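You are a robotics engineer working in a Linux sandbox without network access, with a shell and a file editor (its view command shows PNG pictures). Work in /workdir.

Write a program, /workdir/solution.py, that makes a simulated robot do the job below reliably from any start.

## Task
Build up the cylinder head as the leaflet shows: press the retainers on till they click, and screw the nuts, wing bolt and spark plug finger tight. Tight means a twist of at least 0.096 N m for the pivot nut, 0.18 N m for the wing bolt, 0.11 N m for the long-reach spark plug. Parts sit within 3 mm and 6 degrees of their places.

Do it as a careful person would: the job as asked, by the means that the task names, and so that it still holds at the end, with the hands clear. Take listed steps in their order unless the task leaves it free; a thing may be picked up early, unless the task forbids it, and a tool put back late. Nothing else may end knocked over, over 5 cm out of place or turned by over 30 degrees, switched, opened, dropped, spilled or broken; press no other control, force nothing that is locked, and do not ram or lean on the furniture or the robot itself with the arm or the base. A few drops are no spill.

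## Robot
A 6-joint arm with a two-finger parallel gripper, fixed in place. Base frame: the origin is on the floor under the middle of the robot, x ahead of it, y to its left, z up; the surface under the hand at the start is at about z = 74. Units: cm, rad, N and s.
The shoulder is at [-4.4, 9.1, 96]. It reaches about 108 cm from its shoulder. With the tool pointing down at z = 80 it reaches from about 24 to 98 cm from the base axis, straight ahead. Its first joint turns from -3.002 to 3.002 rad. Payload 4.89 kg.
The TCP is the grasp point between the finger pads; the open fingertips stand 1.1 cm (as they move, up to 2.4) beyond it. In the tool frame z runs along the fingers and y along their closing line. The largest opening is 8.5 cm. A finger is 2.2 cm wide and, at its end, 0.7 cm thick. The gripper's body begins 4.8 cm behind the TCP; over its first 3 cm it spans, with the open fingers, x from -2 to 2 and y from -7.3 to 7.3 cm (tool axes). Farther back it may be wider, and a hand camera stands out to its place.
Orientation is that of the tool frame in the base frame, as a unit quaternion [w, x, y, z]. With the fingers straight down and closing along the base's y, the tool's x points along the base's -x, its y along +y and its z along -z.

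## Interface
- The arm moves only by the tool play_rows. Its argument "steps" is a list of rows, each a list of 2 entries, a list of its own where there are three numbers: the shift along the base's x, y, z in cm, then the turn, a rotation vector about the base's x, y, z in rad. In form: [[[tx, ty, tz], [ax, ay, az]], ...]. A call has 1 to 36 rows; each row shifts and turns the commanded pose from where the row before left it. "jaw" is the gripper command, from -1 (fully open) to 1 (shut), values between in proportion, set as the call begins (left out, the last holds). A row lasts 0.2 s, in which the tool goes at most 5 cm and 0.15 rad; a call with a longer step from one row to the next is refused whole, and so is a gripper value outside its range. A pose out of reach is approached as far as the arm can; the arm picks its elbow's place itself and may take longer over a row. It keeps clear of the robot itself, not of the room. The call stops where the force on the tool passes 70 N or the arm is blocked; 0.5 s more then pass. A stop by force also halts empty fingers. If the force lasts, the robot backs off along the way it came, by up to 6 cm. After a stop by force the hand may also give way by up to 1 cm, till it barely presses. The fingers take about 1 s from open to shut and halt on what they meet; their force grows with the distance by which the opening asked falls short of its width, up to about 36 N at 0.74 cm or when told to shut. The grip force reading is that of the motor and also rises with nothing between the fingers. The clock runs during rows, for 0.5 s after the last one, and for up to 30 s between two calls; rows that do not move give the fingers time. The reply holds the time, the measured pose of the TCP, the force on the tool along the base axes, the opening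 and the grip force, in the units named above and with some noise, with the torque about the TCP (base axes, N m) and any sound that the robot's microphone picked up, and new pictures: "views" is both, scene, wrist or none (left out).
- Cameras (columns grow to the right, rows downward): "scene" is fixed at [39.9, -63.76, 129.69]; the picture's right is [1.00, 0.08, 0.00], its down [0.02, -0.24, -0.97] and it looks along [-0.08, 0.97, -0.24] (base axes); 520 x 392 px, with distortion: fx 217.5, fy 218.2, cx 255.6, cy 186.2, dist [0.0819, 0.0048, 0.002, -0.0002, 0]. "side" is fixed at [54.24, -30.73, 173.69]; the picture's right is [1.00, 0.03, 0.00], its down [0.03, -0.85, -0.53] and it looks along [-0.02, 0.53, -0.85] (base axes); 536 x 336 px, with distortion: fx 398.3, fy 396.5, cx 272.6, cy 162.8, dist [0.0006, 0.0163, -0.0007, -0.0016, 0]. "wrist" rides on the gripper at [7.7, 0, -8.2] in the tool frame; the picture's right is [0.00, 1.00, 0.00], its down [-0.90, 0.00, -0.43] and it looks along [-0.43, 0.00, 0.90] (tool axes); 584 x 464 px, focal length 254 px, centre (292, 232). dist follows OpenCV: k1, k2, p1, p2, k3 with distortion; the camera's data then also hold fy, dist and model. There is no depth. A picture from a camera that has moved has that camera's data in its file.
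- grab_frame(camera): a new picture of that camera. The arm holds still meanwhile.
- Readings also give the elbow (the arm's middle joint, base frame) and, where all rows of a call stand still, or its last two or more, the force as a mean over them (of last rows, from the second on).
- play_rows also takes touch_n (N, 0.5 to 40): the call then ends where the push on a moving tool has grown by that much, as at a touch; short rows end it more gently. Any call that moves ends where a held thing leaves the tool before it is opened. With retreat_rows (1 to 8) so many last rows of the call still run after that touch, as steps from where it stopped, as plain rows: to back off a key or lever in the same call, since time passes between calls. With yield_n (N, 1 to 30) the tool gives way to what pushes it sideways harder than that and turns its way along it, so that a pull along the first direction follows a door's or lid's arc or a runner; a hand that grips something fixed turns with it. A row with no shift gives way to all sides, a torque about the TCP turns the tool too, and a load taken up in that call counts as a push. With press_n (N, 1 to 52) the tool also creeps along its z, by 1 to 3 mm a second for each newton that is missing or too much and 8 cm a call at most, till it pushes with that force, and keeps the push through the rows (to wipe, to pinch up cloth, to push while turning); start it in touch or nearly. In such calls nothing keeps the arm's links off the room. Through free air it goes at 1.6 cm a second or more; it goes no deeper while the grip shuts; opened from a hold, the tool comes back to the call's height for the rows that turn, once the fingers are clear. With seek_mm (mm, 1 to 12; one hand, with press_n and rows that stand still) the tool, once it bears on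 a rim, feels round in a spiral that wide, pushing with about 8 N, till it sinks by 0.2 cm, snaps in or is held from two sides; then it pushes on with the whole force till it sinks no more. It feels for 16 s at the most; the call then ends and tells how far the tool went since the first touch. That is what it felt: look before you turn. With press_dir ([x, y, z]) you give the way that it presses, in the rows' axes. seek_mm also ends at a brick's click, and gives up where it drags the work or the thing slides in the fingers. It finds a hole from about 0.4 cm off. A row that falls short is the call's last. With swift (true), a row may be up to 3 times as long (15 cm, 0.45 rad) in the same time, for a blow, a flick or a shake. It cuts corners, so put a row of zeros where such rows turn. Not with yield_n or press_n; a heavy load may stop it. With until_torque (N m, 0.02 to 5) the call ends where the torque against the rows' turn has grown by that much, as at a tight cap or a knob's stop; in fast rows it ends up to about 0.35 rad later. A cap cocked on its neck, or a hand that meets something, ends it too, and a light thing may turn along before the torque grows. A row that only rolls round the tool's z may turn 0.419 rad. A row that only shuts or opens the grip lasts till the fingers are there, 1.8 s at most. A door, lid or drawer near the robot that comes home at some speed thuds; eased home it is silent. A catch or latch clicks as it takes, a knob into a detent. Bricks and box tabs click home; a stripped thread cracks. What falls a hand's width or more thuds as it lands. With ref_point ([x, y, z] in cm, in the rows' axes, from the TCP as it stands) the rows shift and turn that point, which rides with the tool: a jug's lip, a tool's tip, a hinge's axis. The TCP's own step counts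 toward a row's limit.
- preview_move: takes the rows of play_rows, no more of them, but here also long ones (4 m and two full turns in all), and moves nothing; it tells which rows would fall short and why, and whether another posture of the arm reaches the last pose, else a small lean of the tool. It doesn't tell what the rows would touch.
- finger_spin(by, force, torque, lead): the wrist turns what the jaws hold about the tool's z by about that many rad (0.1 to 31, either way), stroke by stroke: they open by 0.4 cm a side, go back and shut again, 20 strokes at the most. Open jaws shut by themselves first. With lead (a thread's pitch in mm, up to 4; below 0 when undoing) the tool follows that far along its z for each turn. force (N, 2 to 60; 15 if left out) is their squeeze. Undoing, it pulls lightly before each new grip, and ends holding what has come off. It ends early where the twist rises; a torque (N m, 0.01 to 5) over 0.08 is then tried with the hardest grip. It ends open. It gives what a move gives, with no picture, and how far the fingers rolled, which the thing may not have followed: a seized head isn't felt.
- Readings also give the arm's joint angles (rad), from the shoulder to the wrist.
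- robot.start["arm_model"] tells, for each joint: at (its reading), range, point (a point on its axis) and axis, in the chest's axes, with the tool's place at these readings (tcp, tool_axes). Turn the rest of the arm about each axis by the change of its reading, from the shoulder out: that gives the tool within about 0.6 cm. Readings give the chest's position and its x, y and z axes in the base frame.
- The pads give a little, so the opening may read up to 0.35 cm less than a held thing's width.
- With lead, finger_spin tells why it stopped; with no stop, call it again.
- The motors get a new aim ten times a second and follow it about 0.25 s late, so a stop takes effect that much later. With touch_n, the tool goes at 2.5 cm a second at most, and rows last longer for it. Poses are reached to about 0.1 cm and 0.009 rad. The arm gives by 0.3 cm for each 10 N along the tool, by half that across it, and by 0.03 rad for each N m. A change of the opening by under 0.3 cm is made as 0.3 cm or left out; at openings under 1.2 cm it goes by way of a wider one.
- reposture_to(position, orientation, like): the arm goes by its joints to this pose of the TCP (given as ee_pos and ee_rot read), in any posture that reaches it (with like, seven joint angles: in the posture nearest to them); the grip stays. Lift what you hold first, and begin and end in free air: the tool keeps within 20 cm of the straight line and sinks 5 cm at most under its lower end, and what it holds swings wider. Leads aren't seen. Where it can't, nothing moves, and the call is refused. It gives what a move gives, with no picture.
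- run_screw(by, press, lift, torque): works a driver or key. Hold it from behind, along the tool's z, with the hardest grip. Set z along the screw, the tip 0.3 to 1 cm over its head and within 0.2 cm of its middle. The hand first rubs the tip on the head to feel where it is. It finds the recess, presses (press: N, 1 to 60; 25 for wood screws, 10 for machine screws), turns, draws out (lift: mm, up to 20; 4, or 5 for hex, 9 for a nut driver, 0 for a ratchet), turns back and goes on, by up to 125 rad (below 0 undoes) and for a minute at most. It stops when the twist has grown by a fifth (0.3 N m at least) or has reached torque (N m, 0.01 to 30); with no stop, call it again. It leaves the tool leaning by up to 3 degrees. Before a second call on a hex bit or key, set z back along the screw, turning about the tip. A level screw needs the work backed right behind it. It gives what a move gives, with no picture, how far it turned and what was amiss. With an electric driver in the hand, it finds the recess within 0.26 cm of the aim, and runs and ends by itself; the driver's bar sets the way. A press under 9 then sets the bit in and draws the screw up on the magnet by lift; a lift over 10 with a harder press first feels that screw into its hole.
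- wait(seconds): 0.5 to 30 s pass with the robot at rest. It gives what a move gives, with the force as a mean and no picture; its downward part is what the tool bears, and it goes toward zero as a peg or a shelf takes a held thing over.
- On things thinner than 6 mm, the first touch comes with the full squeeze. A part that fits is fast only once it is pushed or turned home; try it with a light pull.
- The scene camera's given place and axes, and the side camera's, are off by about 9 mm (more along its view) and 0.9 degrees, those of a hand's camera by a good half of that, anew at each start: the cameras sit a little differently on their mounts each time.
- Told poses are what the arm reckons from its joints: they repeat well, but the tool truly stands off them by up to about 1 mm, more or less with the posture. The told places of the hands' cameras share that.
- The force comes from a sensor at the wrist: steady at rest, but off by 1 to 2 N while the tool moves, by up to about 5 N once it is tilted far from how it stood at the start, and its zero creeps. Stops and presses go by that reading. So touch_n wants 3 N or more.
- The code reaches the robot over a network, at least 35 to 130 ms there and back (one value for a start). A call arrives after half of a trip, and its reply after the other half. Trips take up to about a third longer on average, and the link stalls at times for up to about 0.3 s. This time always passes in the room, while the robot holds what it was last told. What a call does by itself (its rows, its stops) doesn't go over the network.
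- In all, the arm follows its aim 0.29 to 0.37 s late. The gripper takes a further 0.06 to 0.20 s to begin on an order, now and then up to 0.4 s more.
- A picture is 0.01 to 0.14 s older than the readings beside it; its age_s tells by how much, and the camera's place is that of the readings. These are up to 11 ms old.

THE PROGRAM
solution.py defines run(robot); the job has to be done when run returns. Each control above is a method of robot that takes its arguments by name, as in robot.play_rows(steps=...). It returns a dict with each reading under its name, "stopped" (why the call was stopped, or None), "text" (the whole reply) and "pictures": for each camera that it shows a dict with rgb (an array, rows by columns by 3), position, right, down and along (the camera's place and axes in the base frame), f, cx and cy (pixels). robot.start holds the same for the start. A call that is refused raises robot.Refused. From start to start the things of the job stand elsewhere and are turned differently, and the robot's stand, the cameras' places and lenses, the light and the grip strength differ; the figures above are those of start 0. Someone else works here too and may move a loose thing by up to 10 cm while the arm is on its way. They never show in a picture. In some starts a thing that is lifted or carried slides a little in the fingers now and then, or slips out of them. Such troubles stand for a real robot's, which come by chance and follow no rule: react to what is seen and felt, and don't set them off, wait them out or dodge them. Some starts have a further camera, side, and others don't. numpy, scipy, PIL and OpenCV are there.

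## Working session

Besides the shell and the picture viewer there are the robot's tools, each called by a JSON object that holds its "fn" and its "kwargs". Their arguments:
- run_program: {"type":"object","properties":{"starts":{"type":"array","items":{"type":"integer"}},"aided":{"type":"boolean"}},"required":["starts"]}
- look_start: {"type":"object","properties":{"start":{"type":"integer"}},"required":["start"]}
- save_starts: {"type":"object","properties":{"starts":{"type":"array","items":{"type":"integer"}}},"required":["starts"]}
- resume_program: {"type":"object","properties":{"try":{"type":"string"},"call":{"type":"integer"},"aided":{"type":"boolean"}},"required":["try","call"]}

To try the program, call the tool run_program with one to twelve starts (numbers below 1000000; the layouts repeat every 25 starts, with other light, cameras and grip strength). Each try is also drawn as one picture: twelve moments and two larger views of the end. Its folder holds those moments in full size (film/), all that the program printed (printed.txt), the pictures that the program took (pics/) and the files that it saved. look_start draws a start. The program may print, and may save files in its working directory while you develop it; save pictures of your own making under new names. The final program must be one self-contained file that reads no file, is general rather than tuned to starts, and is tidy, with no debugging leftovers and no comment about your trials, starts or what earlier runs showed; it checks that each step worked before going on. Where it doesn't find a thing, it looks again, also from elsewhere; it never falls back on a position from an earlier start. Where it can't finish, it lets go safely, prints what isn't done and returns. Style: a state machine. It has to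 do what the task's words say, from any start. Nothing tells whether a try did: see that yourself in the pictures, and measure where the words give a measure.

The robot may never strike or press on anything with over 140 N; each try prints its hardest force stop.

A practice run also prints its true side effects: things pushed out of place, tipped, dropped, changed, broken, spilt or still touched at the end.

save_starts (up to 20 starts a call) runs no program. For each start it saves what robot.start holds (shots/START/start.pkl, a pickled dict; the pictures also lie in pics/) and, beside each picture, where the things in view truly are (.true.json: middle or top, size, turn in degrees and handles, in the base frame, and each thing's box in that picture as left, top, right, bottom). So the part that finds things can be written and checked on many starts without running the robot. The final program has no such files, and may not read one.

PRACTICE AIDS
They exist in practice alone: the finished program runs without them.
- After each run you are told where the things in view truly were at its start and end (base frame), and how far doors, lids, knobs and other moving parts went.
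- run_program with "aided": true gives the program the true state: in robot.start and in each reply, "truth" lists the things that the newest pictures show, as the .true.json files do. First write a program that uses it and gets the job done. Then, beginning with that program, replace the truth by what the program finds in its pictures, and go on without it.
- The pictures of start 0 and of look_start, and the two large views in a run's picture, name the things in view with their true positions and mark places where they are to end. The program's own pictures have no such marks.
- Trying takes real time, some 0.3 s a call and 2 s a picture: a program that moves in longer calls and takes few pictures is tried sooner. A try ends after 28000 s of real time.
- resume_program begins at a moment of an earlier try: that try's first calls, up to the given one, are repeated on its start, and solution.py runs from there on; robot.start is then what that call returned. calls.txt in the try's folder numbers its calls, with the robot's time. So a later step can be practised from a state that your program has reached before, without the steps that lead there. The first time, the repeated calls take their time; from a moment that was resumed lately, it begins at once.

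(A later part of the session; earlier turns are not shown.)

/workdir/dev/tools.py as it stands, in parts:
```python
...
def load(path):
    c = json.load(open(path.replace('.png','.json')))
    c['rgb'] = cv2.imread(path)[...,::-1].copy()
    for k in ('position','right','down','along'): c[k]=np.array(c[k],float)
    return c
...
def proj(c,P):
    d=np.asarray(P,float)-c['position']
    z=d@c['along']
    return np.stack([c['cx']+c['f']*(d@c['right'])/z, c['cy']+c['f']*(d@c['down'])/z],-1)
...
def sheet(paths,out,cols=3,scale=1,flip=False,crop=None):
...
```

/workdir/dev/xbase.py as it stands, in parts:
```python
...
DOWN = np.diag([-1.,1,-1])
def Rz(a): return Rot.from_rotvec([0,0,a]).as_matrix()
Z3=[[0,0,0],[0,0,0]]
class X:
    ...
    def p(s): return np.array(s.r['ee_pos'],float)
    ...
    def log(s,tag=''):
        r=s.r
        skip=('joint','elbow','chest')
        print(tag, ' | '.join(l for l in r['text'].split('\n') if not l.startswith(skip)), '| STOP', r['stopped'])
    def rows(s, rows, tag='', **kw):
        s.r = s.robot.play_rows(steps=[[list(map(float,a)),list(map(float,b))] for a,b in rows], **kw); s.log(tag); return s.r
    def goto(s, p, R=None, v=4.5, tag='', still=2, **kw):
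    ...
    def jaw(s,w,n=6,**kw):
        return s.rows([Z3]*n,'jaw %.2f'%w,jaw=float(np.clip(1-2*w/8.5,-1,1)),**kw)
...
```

```bash
cd /workdir; cut -c1-230 runs/006_start0/printed.txt | sed 's/wrist_force[^|]*| //; s/torque[^|]*| //' | grep -v '^still' | head -48; ls runs/006_start0/pics | grep png | tr '\n' ' '; python3 -c "
import sys; sys.path.insert(0,'dev')
from tools import *
P=sorted(glob.glob('runs/006_start0/pics/*side.png'))
sheet([P[i] for i in (1,-4,-2,-1)],'/tmp/a.png',2,1.7)
"
```

```text
 t: 3.2 | ee_pos: [59.99, 20.01, 124.98] | ee_rot: [0.0, 0.001, 1.0, 0.001] | mean force: [-0.3, -0.37, 0.23] | width: 8.52 | gripper_force: 0.0 | STOP None
 t: 8.3 | ee_pos: [65.39, -4.82, 132.96] | ee_rot: [-0.208, 0.683, -0.184, 0.675] | mean force: [0.09, 1.1, -0.54] | width: 8.52 | gripper_force: 0.0 | STOP None
jaw 5.00 t: 11.1 | ee_pos: [65.4, -4.81, 132.95] | ee_rot: [-0.208, 0.683, -0.184, 0.675] | mean force: [0.3, 0.53, -0.83] | width: 5.04 | gripper_force: 0.2 | STOP Non
jaw 3.00 t: 13.5 | ee_pos: [65.4, -4.81, 132.95] | ee_rot: [-0.208, 0.683, -0.184, 0.675] | mean force: [0.32, 0.51, -0.88] | width: 3.04 | gripper_force: 0.0 | STOP No
jaw 1.50 t: 16.0 | ee_pos: [65.4, -4.81, 132.95] | ee_rot: [-0.208, 0.683, -0.184, 0.675] | mean force: [0.32, 0.54, -0.85] | width: 1.51 | gripper_force: 0.0 | STOP No
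jaw 0.00 t: 18.5 | ee_pos: [65.4, -4.81, 132.95] | ee_rot: [-0.208, 0.683, -0.184, 0.675] | mean force: [0.33, 0.6, -0.9] | width: 0.0 | gripper_force: 26.3 | STOP None
 t: 20.4 | ee_pos: [65.38, -4.8, 132.95] | ee_rot: [-0.037, 0.698, -0.011, 0.715] | width: 0.0 | gripper_force: 26.6 | out of reach, approached as far as the arm can: row
jaw 8.50 t: 23.5 | ee_pos: [65.38, -4.8, 132.95] | ee_rot: [-0.038, 0.698, -0.011, 0.715] | mean force: [0.3, 0.02, -1.22] | width: 8.52 | gripper_force: 0.1 | STOP No
 t: 29.4 | ee_pos: [55.1, 5.09, 110.06] | ee_rot: [0.002, -0.002, 1.0, 0.002] | mean force: [0.03, 0.3, 0.02] | width: 8.52 | gripper_force: 0.1 | STOP None
 t: 31.9 | ee_pos: [49.94, 5.0, 79.96] | ee_rot: [-0.001, 0.002, 1.0, -0.003] | mean force: [0.48, -0.22, -0.37] | width: 8.52 | gripper_force: 0.1 | STOP None
jaw 8.50 t: 33.9 | ee_pos: [49.94, 5.0, 79.98] | ee_rot: [-0.001, 0.002, 1.0, -0.003] | mean force: [0.01, -0.17, 0.3] | width: 8.52 | gripper_force: 0.2 | STOP None
 t: 35.3 | ee_pos: [50.01, 5.01, 77.17] | ee_rot: [0.002, -0.002, 1.0, 0.001] | mean force: [0.2, -0.06, 0.29] | width: 8.52 | gripper_force: 0.1 | STOP None
touch t: 40.7 | ee_pos: [50.04, 5.0, 75.1] | ee_rot: [0.002, -0.002, 1.0, 0.001] | width: 8.52 | gripper_force: 0.3 | stopped in row 24: the force on the tool changed by
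 t: 43.4 | ee_pos: [49.96, 5.01, 79.02] | ee_rot: [-0.001, -0.002, 1.0, 0.001] | mean force: [-0.83, 0.16, -0.39] | width: 8.52 | gripper_force: 0.1 | STOP None
jaw 7.00 t: 45.8 | ee_pos: [49.97, 5.01, 79.02] | ee_rot: [-0.001, -0.002, 1.0, 0.001] | mean force: [-0.11, -0.01, -0.86] | width: 7.03 | gripper_force: 0.0 | STOP None
 t: 47.2 | ee_pos: [49.99, 4.99, 77.17] | ee_rot: [-0.001, 0.003, 1.0, 0.001] | mean force: [0.06, 0.07, 0.26] | width: 7.03 | gripper_force: 0.2 | STOP None
touch t: 51.5 | ee_pos: [50.01, 4.99, 75.63] | ee_rot: [-0.001, 0.003, 1.0, 0.001] | width: 7.03 | gripper_force: 0.5 | stopped in row 19: the force on the tool changed
 t: 54.4 | ee_pos: [50.0, 5.01, 79.0] | ee_rot: [0.003, -0.002, 1.0, 0.001] | mean force: [-0.23, 0.36, -0.43] | width: 7.03 | gripper_force: 0.1 | STOP None
jaw 5.00 t: 56.8 | ee_pos: [50.0, 5.01, 79.0] | ee_rot: [0.003, -0.002, 1.0, 0.001] | mean force: [0.12, 0.31, -0.74] | width: 5.04 | gripper_force: 0.0 | STOP None
 t: 58.2 | ee_pos: [50.0, 5.0, 77.17] | ee_rot: [-0.002, 0.002, 1.0, -0.002] | mean force: [0.09, -0.25, -0.04] | width: 5.04 | gripper_force: 0.1 | STOP None
touch t: 61.5 | ee_pos: [50.0, 4.99, 76.1] | ee_rot: [-0.002, 0.002, 1.0, -0.002] | width: 5.04 | gripper_force: 0.4 | stopped in row 14: the force on the tool changed
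 t: 64.3 | ee_pos: [49.99, 4.98, 79.07] | ee_rot: [-0.002, 0.002, 1.0, -0.002] | mean force: [-0.45, -0.06, -0.42] | width: 5.04 | gripper_force: 0.1 | STOP None
jaw 4.00 t: 66.5 | ee_pos: [50.0, 4.98, 79.07] | ee_rot: [-0.002, 0.002, 1.0, -0.002] | mean force: [-0.06, -0.22, -0.64] | width: 4.04 | gripper_force: 0.0 | STOP No
 t: 67.8 | ee_pos: [49.99, 5.01, 77.12] | ee_rot: [0.003, -0.003, 1.0, 0.003] | mean force: [-0.03, -0.15, 0.26] | width: 4.04 | gripper_force: 0.0 | STOP None
touch t: 70.9 | ee_pos: [49.99, 5.01, 76.25] | ee_rot: [0.003, -0.003, 1.0, 0.003] | width: 4.04 | gripper_force: 0.5 | stopped in row 12: the force on the tool changed
 t: 73.6 | ee_pos: [50.01, 5.02, 79.03] | ee_rot: [-0.002, 0.002, 1.0, -0.002] | mean force: [-0.45, -0.05, -0.39] | width: 4.04 | gripper_force: 0.0 | STOP None
jaw 3.00 t: 76.0 | ee_pos: [50.01, 5.02, 79.03] | ee_rot: [-0.002, 0.002, 1.0, -0.002] | mean force: [-0.31, 0.11, -0.4] | width: 3.04 | gripper_force: 0.1 | STOP No
 t: 77.4 | ee_pos: [49.98, 5.02, 77.17] | ee_rot: [0.003, -0.003, 1.0, 0.003] | mean force: [-0.15, 0.15, 0.12] | width: 3.04 | gripper_force: 0.1 | STOP None
touch t: 80.1 | ee_pos: [50.03, 5.0, 76.36] | ee_rot: [0.003, -0.003, 1.0, 0.003] | width: 3.04 | gripper_force: 0.1 | stopped in row 10: the force on the tool changed
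 t: 82.9 | ee_pos: [49.92, 5.01, 79.0] | ee_rot: [-0.002, 0.002, 1.0, -0.003] | mean force: [-0.61, -0.05, -0.53] | width: 3.04 | gripper_force: 0.1 | STOP None
jaw 2.00 t: 85.0 | ee_pos: [49.92, 5.01, 79.0] | ee_rot: [-0.002, 0.002, 1.0, -0.003] | mean force: [-0.15, -0.34, -0.74] | width: 2.04 | gripper_force: 0.0 | STOP N
 t: 86.4 | ee_pos: [50.04, 5.03, 77.22] | ee_rot: [-0.002, 0.002, 1.0, 0.002] | mean force: [0.12, -0.34, -0.07] | width: 2.04 | gripper_force: 0.0 | STOP None
touch t: 89.3 | ee_pos: [50.06, 5.02, 76.44] | ee_rot: [-0.002, 0.001, 1.0, 0.002] | width: 2.04 | gripper_force: 0.1 | stopped in row 11: the force on the tool changed
 t: 92.0 | ee_pos: [49.9, 5.03, 78.96] | ee_rot: [0.003, -0.003, 1.0, -0.002] | mean force: [-0.29, 0.27, -0.26] | width: 2.04 | gripper_force: 0.0 | STOP None
jaw 1.00 t: 94.4 | ee_pos: [49.9, 5.03, 78.96] | ee_rot: [0.003, -0.003, 1.0, -0.002] | mean force: [0.05, 0.21, -0.53] | width: 1.03 | gripper_force: 0.1 | STOP None
 t: 95.8 | ee_pos: [50.03, 4.89, 77.2] | ee_rot: [-0.002, 0.002, 1.0, 0.002] | mean force: [0.16, -0.03, 0.16] | width: 1.03 | gripper_force: 0.0 | STOP None
touch t: 98.7 | ee_pos: [50.08, 4.89, 76.45] | ee_rot: [-0.002, 0.001, 1.0, 0.002] | width: 1.03 | gripper_force: 0.0 | stopped in row 11: the force on the tool changed 
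 t: 101.5 | ee_pos: [50.02, 5.07, 78.98] | ee_rot: [0.003, 0.002, 1.0, -0.002] | mean force: [-0.25, -0.26, -0.51] | width: 1.03 | gripper_force: 0.3 | STOP None
jaw 0.00 t: 103.8 | ee_pos: [50.03, 5.07, 78.98] | ee_rot: [0.003, 0.002, 1.0, -0.002] | mean force: [-0.07, -0.26, -0.94] | width: 0.0 | gripper_force: 26.4 | STOP No
 t: 105.2 | ee_pos: [49.93, 4.98, 77.21] | ee_rot: [-0.002, -0.002, 1.0, 0.002] | mean force: [0.02, 0.18, 0.14] | width: 0.0 | gripper_force: 26.5 | STOP None
touch t: 107.9 | ee_pos: [49.97, 4.96, 76.41] | ee_rot: [-0.002, -0.002, 1.0, 0.002] | width: 0.0 | gripper_force: 25.6 | stopped in row 11: the force on the tool change
 t: 110.7 | ee_pos: [49.98, 5.09, 79.0] | ee_rot: [0.003, -0.004, 1.0, -0.002] | mean force: [-0.45, -0.12, -0.32] | width: 0.0 | gripper_force: 26.0 | STOP None
000_scene.png 000_side.png 000_wrist.png 002_scene.png 002_wrist.png 003_side.png 004_wrist.png 005_side.png 006_wrist.png 008_side.png 009_wrist.png 010_side.png 011_wrist.png 012_side.png 015_side.png 017_side.png 
```

View /tmp/a.png

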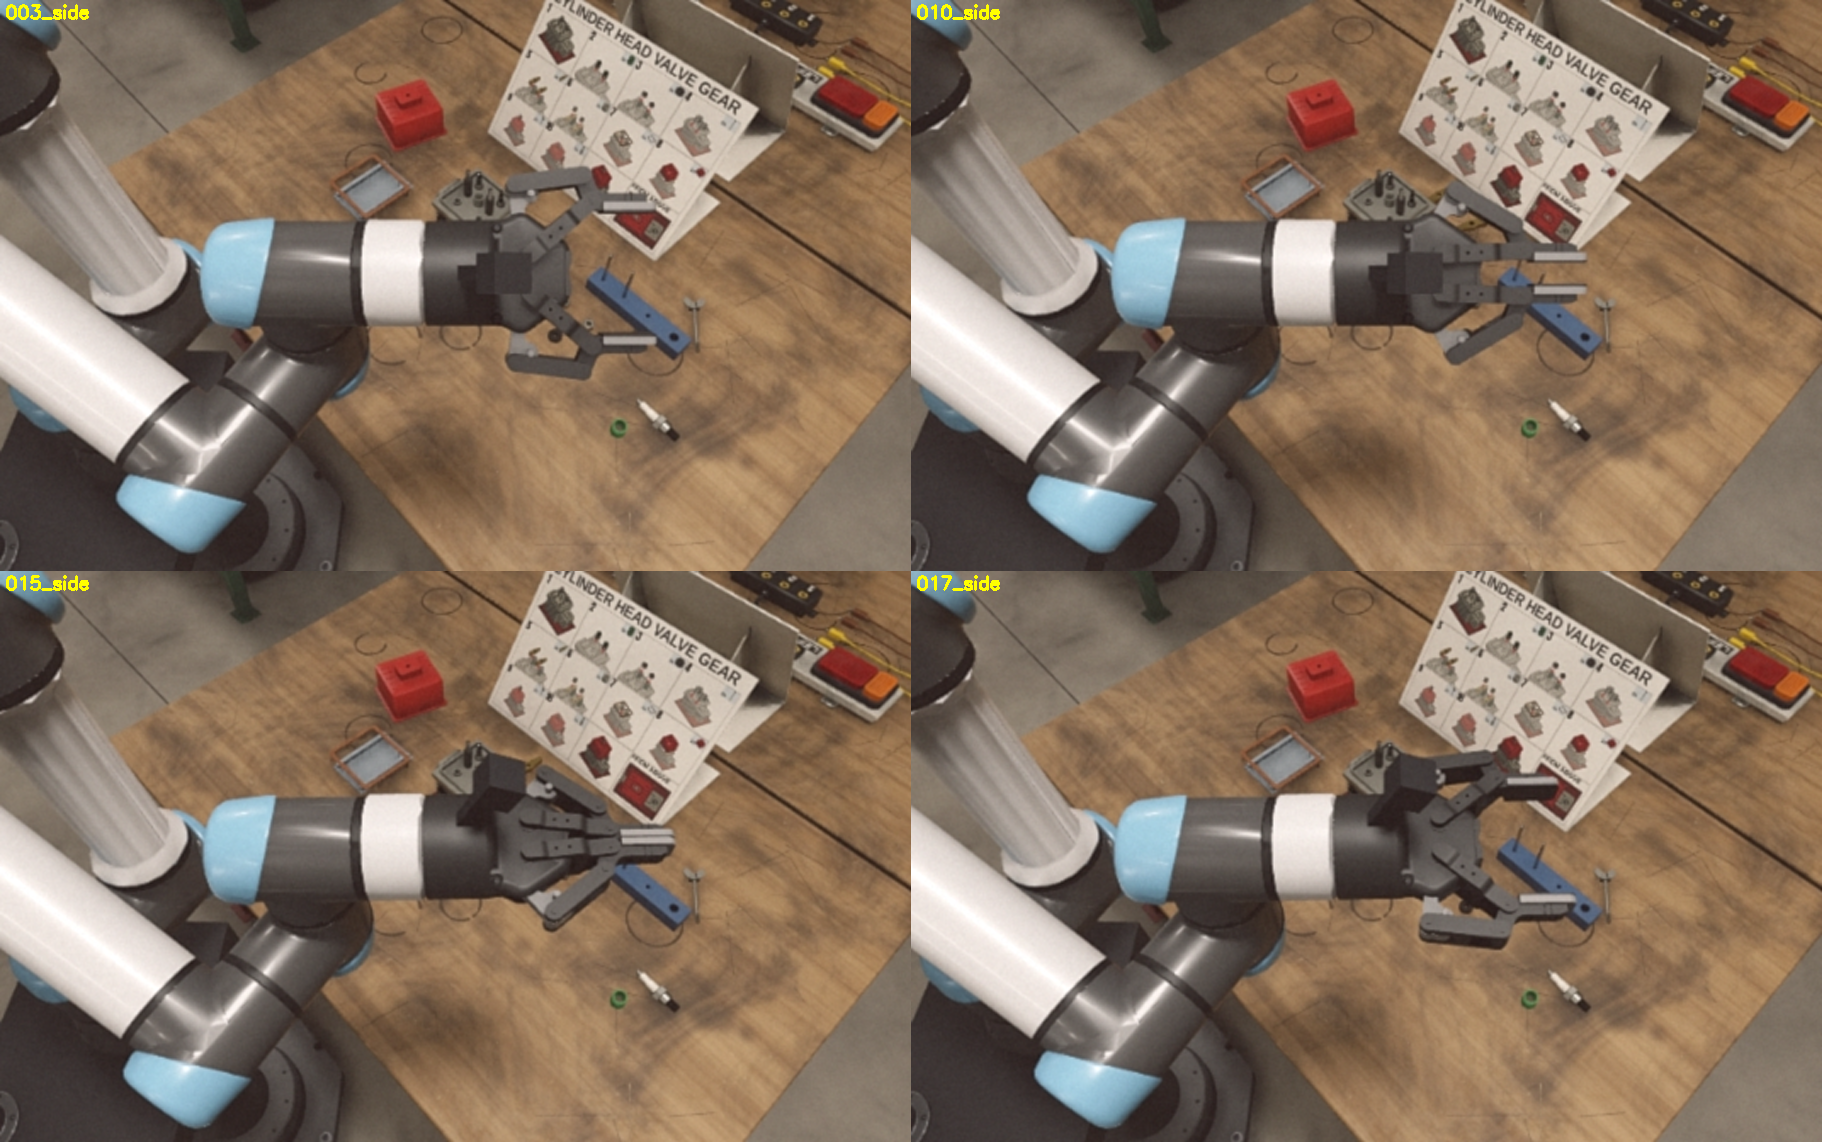

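```bash
cd /workdir; cat > dev/m2.py <<'EOF'
from tools import *
from scipy.spatial.transform import Rotation as Rot
R=Rot.from_quat([0.683,-0.184,0.675,-0.208]).as_matrix(); p=np.array([65.4,-4.81,132.95])
out=[]
for n in ('003','008','012'):
    c=load(f'runs/006_start0/pics/{n}_side.png')
    S=20
    zz,yy=np.meshgrid(np.arange(-36,5,1/S),np.arange(-9,9,1/S))
    P=p+zz[...,None]*R[:,2]+yy[...,None]*R[:,1]
    uv=proj(c,P).astype(np.float32)
    im=cv2.remap(c['rgb'],uv[...,0],uv[...,1],cv2.INTER_CUBIC)
    im=np.clip(im*1.5,0,255).astype(np.uint8)
    for z in range(-36,5,2):
        cv2.line(im,((z+36)*S,0),((z+36)*S,360),(0,255,0) if z%10==0 else (0,110,0),1)
    for y in range(-8,9,2): cv2.line(im,(0,(y+9)*S),(820,(y+9)*S),(0,255,0) if y==0 else (0,110,0),1)
    out.append(im)
cv2.imwrite('/tmp/a.png',cv2.resize(np.vstack(out),None,fx=1.3,fy=1.3)[...,::-1])
# layout statistics, in the rack's frame
import matplotlib
EOF
python3 dev/m2.py 2>&1 | tail -1; cat > dev/m3.py <<'EOF'
from tools import *
def truth(i):
    T={}
    for f in glob.glob(f'shots/{i}/pics/*.true.json'):
        for t in json.load(open(f))['things']: T[(t['name'],tuple(t['centre']))]=t
    return list(T.values())
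if __name__=='__main__':
  img=np.full((900,1300,3),255,np.uint8)
  col={'gr':(0,160,0),'pu':(255,0,0),'ro':(0,180,220),'co':(0,100,200),'re':(0,0,255),'sp':(0,0,0),'pi':(130,130,130),'wi':(200,0,200),'lo':(200,200,0),'cy':(0,0,0)}
  for i in range(25):
    T=truth(i)
    rods=[t for t in T if t['name']=='push rod']
    a=np.radians(rods[0]['yaw']+90); Rm=np.array([[np.cos(a),-np.sin(a)],[np.sin(a),np.cos(a)]])
    q=[Rm.T@np.array(t['centre'][:2]) for t in rods]; r1=max(q,key=lambda v:v[1])
    g=[t for t in T if t['name'].startswith('cork')][0]; gq=Rm.T@np.array(g['centre'][:2])
    cv=[t for t in T if t['name'].startswith('red')][0]; cq=Rm.T@np.array(cv['centre'][:2])
    s=pickle.load(open(f'shots/{i}/start.pkl','rb'))
    print(i,'yaw',rods[0]['yaw']+90,'rod1',np.round(r1,1),'gasket',np.round(gq-r1,1),g['yaw']-rods[0]['yaw'],'cover',np.round(cq-r1,1),'ee',np.round(Rm.T@s['ee_pos'][:2]-r1,0),'rmax %.0f rmin %.0f'%(max(np.hypot(*t['centre'][:2]) for t in T if t['name'][:2]!='cy'),min(np.hypot(*t['centre'][:2]) for t in T)))
    for t in T:
        v=Rm.T@np.array(t['centre'][:2])-r1
        P=(int(800-v[1]*10),int(300-v[0]*10))
        cv2.circle(img,P,4,col[t['name'][:2]],-1)
  for k in range(-60,80,10):
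    cv2.line(img,(800-k*10,0),(800-k*10,900),(220,220,220)); cv2.line(img,(0,300-k*10),(1300,300-k*10),(220,220,220))
  cv2.imwrite('/tmp/b.png',img)
EOF
python3 dev/m3.py
```

```text
ModuleNotFoundError: No module named 'matplotlib'
0 yaw 45.0 rod1 [ 74. -32.] gasket [-15.1  43.8] -1.0 cover [ 1.4 51.5] ee [-15.  45.] rmax 93 rmin 46
1 yaw 0.0 rod1 [ 79. -42.] gasket [-15.  43.] 0.0 cover [ 2.6 48.3] ee [-31.  19.] rmax 102 rmin 59
2 yaw 0.0 rod1 [ 69. -27.] gasket [-15.  43.] 0.0 cover [ 7.7 50.7] ee [-41.  -7.] rmax 90 rmin 42
3 yaw 0.0 rod1 [ 69. -32.] gasket [-14.7  42.9] 0.0 cover [ 3.6 46.1] ee [-7. 43.] rmax 89 rmin 40
4 yaw 45.0 rod1 [ 74. -17.] gasket [-15.  43.] 0.0 cover [ 0.4 41.2] ee [-35.  -9.] rmax 90 rmin 51
5 yaw 45.0 rod1 [ 74. -22.] gasket [-14.7  43.7] 5.0 cover [ 0.7 55.6] ee [-34. -26.] rmax 87 rmin 52
6 yaw 45.0 rod1 [ 79.1 -27. ] gasket [-15.1  43.1] 0.0 cover [ 1.6 38.7] ee [-20.  38.] rmax 100 rmin 59
7 yaw 45.0 rod1 [ 84.  -22.1] gasket [-14.9  43.3] 4.0 cover [ 0.3 39. ] ee [-40.  27.] rmax 94 rmin 57
8 yaw 0.0 rod1 [ 69. -32.] gasket [-15.  43.] 0.0 cover [ 1.9 48.1] ee [-13.  34.] rmax 92 rmin 44
9 yaw 0.0 rod1 [ 69. -22.] gasket [-15.  43.] 0.0 cover [ 2.4 46.4] ee [-8. 31.] rmax 82 rmin 46
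10 yaw 0.0 rod1 [ 69. -27.] gasket [-15.  43.] 0.0 cover [-0.2 44.4] ee [-12.  -3.] rmax 92 rmin 42
11 yaw 0.0 rod1 [ 69. -32.] gasket [-15.  43.] 0.0 cover [ 1.  37.5] ee [-15.  16.] rmax 95 rmin 52
12 yaw 45.0 rod1 [ 79.1 -27. ] gasket [-14.7  43. ] -2.0 cover [-0.7 51.1] ee [-38. -16.] rmax 87 rmin 57
13 yaw 45.0 rod1 [ 79. -37.] gasket [-15.  43.] 0.0 cover [-25.5  23.7] ee [-44.  -0.] rmax 95 rmin 55
14 yaw 45.0 rod1 [ 74. -17.] gasket [-14.6  42.8] 8.0 cover [ 5.9 54.4] ee [-25.  47.] rmax 88 rmin 44
15 yaw 0.0 rod1 [ 69. -32.] gasket [-15.  43.] 0.0 cover [ 1.4 41.5] ee [-15.  18.] rmax 91 rmin 43
16 yaw 45.0 rod1 [ 74. -27.] gasket [-15.  43.] 0.0 cover [ 3.7 50.9] ee [-30.  19.] rmax 84 rmin 42
17 yaw 45.0 rod1 [ 79. -22.] gasket [-15.   42.3] -4.0 cover [ 9.1 40.7] ee [-29.  -3.] rmax 90 rmin 41
18 yaw 45.0 rod1 [ 79.1 -27. ] gasket [-14.6  43.1] -1.0 cover [ 0.7 43.4] ee [-28.  27.] rmax 97 rmin 47
19 yaw 45.0 rod1 [ 79. -37.] gasket [-14.6  43.9] 3.0 cover [ 1.6 41.6] ee [-31.  16.] rmax 99 rmin 58
20 yaw 0.0 rod1 [ 69. -17.] gasket [-15.1  43.1] 0.0 cover [ 4.  36.1] ee [-14.   7.] rmax 78 rmin 43
21 yaw 45.0 rod1 [ 74. -27.] gasket [-14.4  42.1] 1.0 cover [ 9.4 43.9] ee [-38. -16.] rmax 98 rmin 51
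22 yaw 45.0 rod1 [ 74. -22.] gasket [-15.3  43.3] 7.0 cover [ 2.6 40.7] ee [-28. -10.] rmax 85 rmin 48
23 yaw 0.0 rod1 [ 69. -37.] gasket [-15.2  42.7] 6.0 cover [ 2.6 48.4] ee [-14.  28.] rmax 96 rmin 54
24 yaw 45.0 rod1 [ 79. -22.] gasket [-14.8  43.7] 0.0 cover [ 1.9 42.4] ee [-43. -21.] rmax 102 rmin 48
```

View /tmp/a.png

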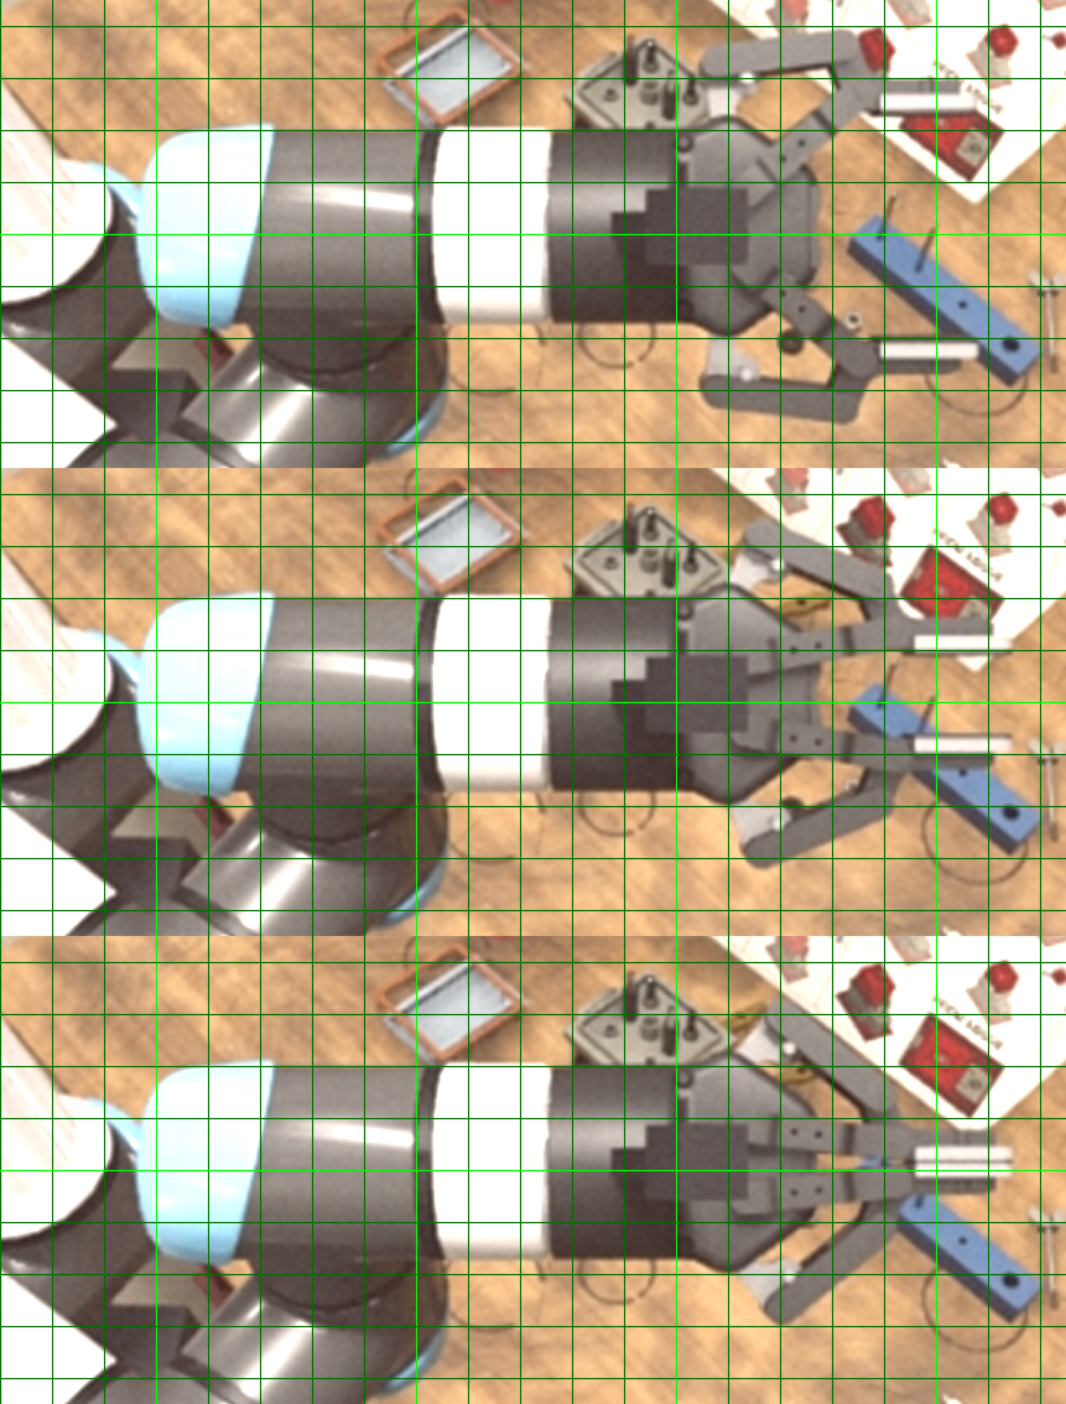

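View /tmp/b.png

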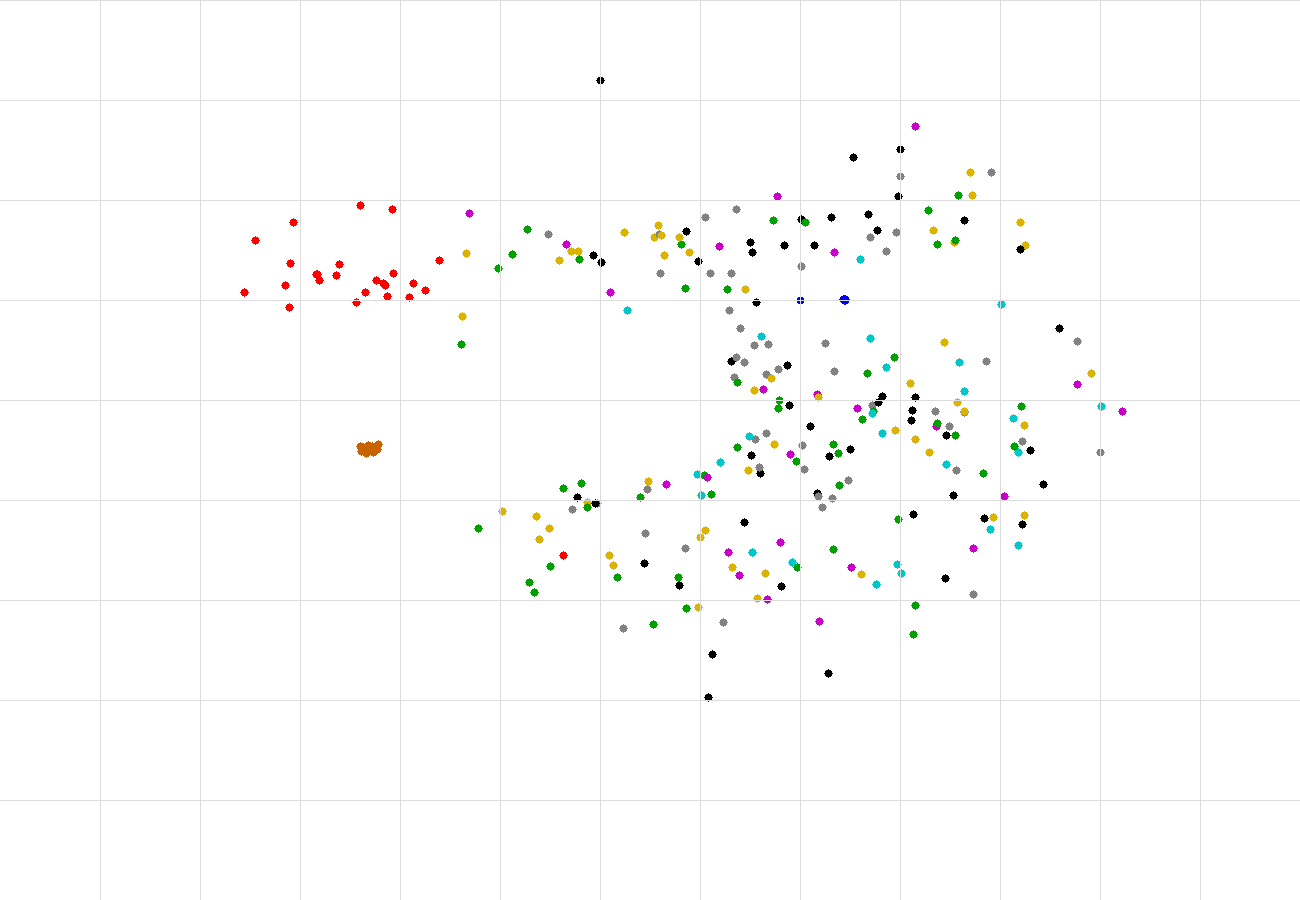

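```bash
cd /workdir
cat >> dev/xbase.py <<'EOF'
    def fine(s,p,R=None,n=3,**kw):
        if R is None: R=s.R
        s.goto(p,R)
        for i in range(n):
            if np.linalg.norm(s.p-p)<0.025: break
            s.goto(p,R,tag='fine')
        if kw: s.rows([Z3],**kw)
    def down(s,d,step=0.1,**kw):
        n=int(np.ceil(abs(d)/step))
        return s.rows([[[0,0,-d/n],[0,0,0]]]*n,'down',**kw)
    def truth(s,name):
        r=s.rows([Z3],views='both')
        for t in r.get('truth',[]):
            if name in t['name']: print('TRUTH',t['name'],t['centre'],t['yaw'],t['tilt'])
    def pick(s,xy,ztip,w,yaw=0,jaw=1):
        R=Rz(yaw)@DOWN
        s.goto([s.p[0],s.p[1],max(s.p[2],100)]); s.goto([*xy,100],R,jaw=1-2*w/8.5)
        s.fine(np.array([*xy,ztip+2.44+3.5]),R,views='wrist')
        s.goto([*xy,ztip+2.44],R,v=1,touch_n=8)
        s.rows([Z3]*4,'grip',jaw=jaw,views='wrist')
        s.goto([*xy,100],R,views='wrist')
EOF
sed -i "s/skip=('joint','elbow','chest')/skip=('joint','elbow','chest','ee_rot')/" dev/xbase.py
cat > dev/x3.py <<'EOF'
def run(robot):
    x=X(robot)
    H=np.array([71.1,-19.93,74])
    for xy,sy in (((59.6,-33.1),1),((60.5,-45.9),-1)):
        x.pick(xy,74.9,3.6)
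        T=H+[2.55,2.6*sy,0]
        x.goto([T[0],T[1],100],DOWN)
        x.fine(T+[0,0,13.9+0.9+2.44],DOWN,views='wrist')
        x.down(4.3,0.15,touch_n=5,views='wrist')
        x.jaw(3.0,views='wrist')
        x.goto(x.p+[0,0,6],views='wrist')
        x.truth('spring')
    x.pick((50.5,-29.9),74.25,3.6)
    T=H+[2.55,2.6,0]
    x.goto([T[0],T[1],100],DOWN)
    x.fine(T+[0,0,13.9+0.25+2.44],DOWN,views='wrist')
    for i in range(22):
        x.down(0.12,0.06,touch_n=25)
        if x.r['wrist_force'][2]>40 or 'click' in x.r['text']: break
    x.truth('ret')
    x.jaw(3.0,views='wrist')
    x.goto(x.p+[0,0,6],views='wrist')
    x.truth('ret')
EOF
cat dev/xbase.py dev/x3.py > solution.py
cat > dev/pr.sh <<'EOF'
#!/bin/bash
# short print of the newest (or given) run
d=${1:-$(ls -d runs/* | tail -1)}
sed 's/ | STOP.*//; s/gripper_force/gf/; s/wrist_force/F/; s/mean force/mF/; s/ee_pos: //; s/the force on the tool changed by as much as was asked; the commanded pose now lies on the row.s line, as far along as the tool got/TOUCH/; s/torque/T/; s/width/w/' $d/printed.txt
EOF
chmod +x dev/pr.sh
```

```text
(no output)
```

{"fn": "run_program", "kwargs": {"starts": [1], "aided": true}}

```text
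start 1: the program ran to its end; ended at 136 s after 82 calls; force stops 0; side effects: none; picture: runs/007_start1/film.png
truly, at the start (base frame, cm): green valve spring middle [59.6, -33.1, 75.2], turned -158.0 degrees; push rod middle [79.0, -42.0, 79.2], turned -90.0 degrees; rocker arm middle [64.6, -39.4, 74.7], turned 96.0 degrees; green valve spring middle [60.5, -45.9, 75.2], turned 30.0 degrees; push rod middle [79.0, -46.5, 79.2], turned -90.0 degrees; rocker arm middle [86.0, -55.3, 74.7], turned 4.0 degrees; cork cover gasket middle [64.0, 1.0, 75.5], turned -90.0 degrees; red rocker cover middle [81.6, 6.3, 78.0], turned 118.0 degrees; spring retainer middle [50.5, -29.9, 74.5], turned -67.0 degrees; pivot nut middle [62.0, -57.6, 74.6], turned 73.0 degrees; spring retainer middle [87.3, -45.1, 74.5], turned 55.0 degrees; pivot nut middle [71.6, -38.6, 74.6], turned 125.0 degrees; wing bolt middle [79.8, -23.0, 74.7], turned -6.0 degrees; long-reach spark plug middle [78.6, -62.1, 75.0], turned -106.0 degrees
truly, at the end (base frame, cm): green valve spring middle [73.7, -17.4, 85.2], turned -157.0 degrees; push rod middle [79.0, -42.0, 79.2], turned -90.0 degrees; rocker arm middle [64.6, -39.4, 74.7], turned 96.0 degrees; green valve spring middle [73.6, -22.6, 85.2], turned 31.0 degrees; push rod middle [79.0, -46.5, 79.2], turned -90.0 degrees; rocker arm middle [86.0, -55.3, 74.7], turned 4.0 degrees; cork cover gasket middle [64.0, 1.0, 75.5], turned -90.0 degrees; red rocker cover middle [81.6, 6.3, 78.0], turned 118.0 degrees; spring retainer middle [73.6, -17.4, 86.9], turned -71.0 degrees; pivot nut middle [62.0, -57.6, 74.6], turned 73.0 degrees; spring retainer middle [87.3, -45.1, 74.5], turned 55.0 degrees; pivot nut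 middle [71.6, -38.6, 74.6], turned 125.0 degrees; wing bolt middle [79.8, -23.0, 74.7], turned -6.0 degrees; long-reach spark plug middle [78.6, -62.1, 75.0], turned -106.0 degrees; cylinder head leaflet middle [100.9, -22.0, 87.3], turned -90.0 degrees
| ee_pos: [73.54, -17.36, 89.15] | wrist_force: [-3.2, -1.7, 5.3] | torque: [0.02, 0.08, 0.0] | width: 2.27 | gripper_force: 37.9 | STOP None
down t: 119.6 | ee_pos: [73.54, -17.33, 89.06] | wrist_force: [-3.5, -1.1, 7.4] | torque: [0.0, 0.17, 0.01] | width: 2.27 | gripper_force: 38.0 | STOP None
down t: 120.7 | ee_pos: [73.54, -17.33, 89.06] | wrist_force: [-3.2, -1.3, 8.8] | torque: [0.02, 0.19, 0.0] | width: 2.27 | gripper_force: 37.5 | STOP None
down t: 121.9 | ee_pos: [73.54, -17.33, 89.06] | wrist_force: [-4.2, -0.9, 11.2] | torque: [0.02, 0.17, 0.0] | width: 2.27 | gripper_force: 37.9 | STOP None
down t: 123.0 | ee_pos: [73.54, -17.33, 89.06] | wrist_force: [-4.2, -0.7, 12.8] | torque: [0.03, 0.22, 0.01] | width: 2.27 | gripper_force: 37.7 | STOP None
down t: 124.2 | ee_pos: [73.54, -17.33, 89.06] | wrist_force: [-4.6, -0.5, 14.9] | torque: [0.05, 0.24, 0.0] | width: 2.27 | gripper_force: 37.7 | STOP None
down t: 125.3 | ee_pos: [73.54, -17.33, 89.06] | wrist_force: [-5.7, -0.3, 18.9] | torque: [0.08, 0.22, 0.0] | width: 2.27 | gripper_force: 37.6 | STOP None
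down t: 126.5 | ee_pos: [73.54, -17.33, 89.03] | wrist_force: [-5.9, -0.1, 20.3] | torque: [0.07, 0.23, 0.0] | width: 2.27 | gripper_force: 38.1 | STOP None
down t: 127.7 | ee_pos: [73.59, -17.37, 88.97] | wrist_force: [-5.9, -0.2, 21.2] | torque: [0.1, 0.22, 0.01] | width: 2.27 | gripper_force: 37.6 | STOP None
down t: 128.8 | ee_pos: [73.6, -17.35, 88.89] | wrist_force: [-6.1, -0.3, 21.6] | torque: [0.15, 0.21, 0.02] | width: 2.27 | gripper_force: 37.2 | STOP None
 t: 129.8 | ee_pos: [73.6, -17.35, 88.89] | wrist_force: [-6.2, -0.1, 21.6] | mean force: [-6.13, -0.12, 21.61] | torque: [0.1, 0.18, 0.01] | width: 2.27 | gripper_force: 37.9 | STOP None
TRUTH spring retainer [73.6, -17.4, 86.9] -72.0 5
TRUTH spring retainer [87.3, -45.1, 74.5] 55.0 0
jaw 3.00 t: 133.0 | ee_pos: [73.6, -17.35, 88.89] | wrist_force: [0.4, -0.5, 1.1] | mean force: [0.58, -0.43, 1.22] | torque: [0.07, 0.04, 0.02] | width: 3.0 | gripper_force: 0.0 | STOP None
 t: 134.5 | ee_pos: [73.68, -17.3, 93.96] | wrist_force: [0.2, -0.6, -0.6] | mean force: [-0.06, -0.26, -0.02] | torque: [0.08, 0.01, 0.0] | width: 3.0 | gripper_force: 0.0 | STOP None
 t: 135.5 | ee_pos: [73.68, -17.3, 93.94] | wrist_force: [0.4, -0.5, -0.4] | mean force: [0.25, -0.58, -0.49] | torque: [0.06, 0.03, 0.0] | width: 3.0 | gripper_force: 0.0 | STOP None
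TRUTH spring retainer [73.6, -17.4, 86.9] -71.0 5
TRUTH spring retainer [87.3, -45.1, 74.5] 55.0 0
```

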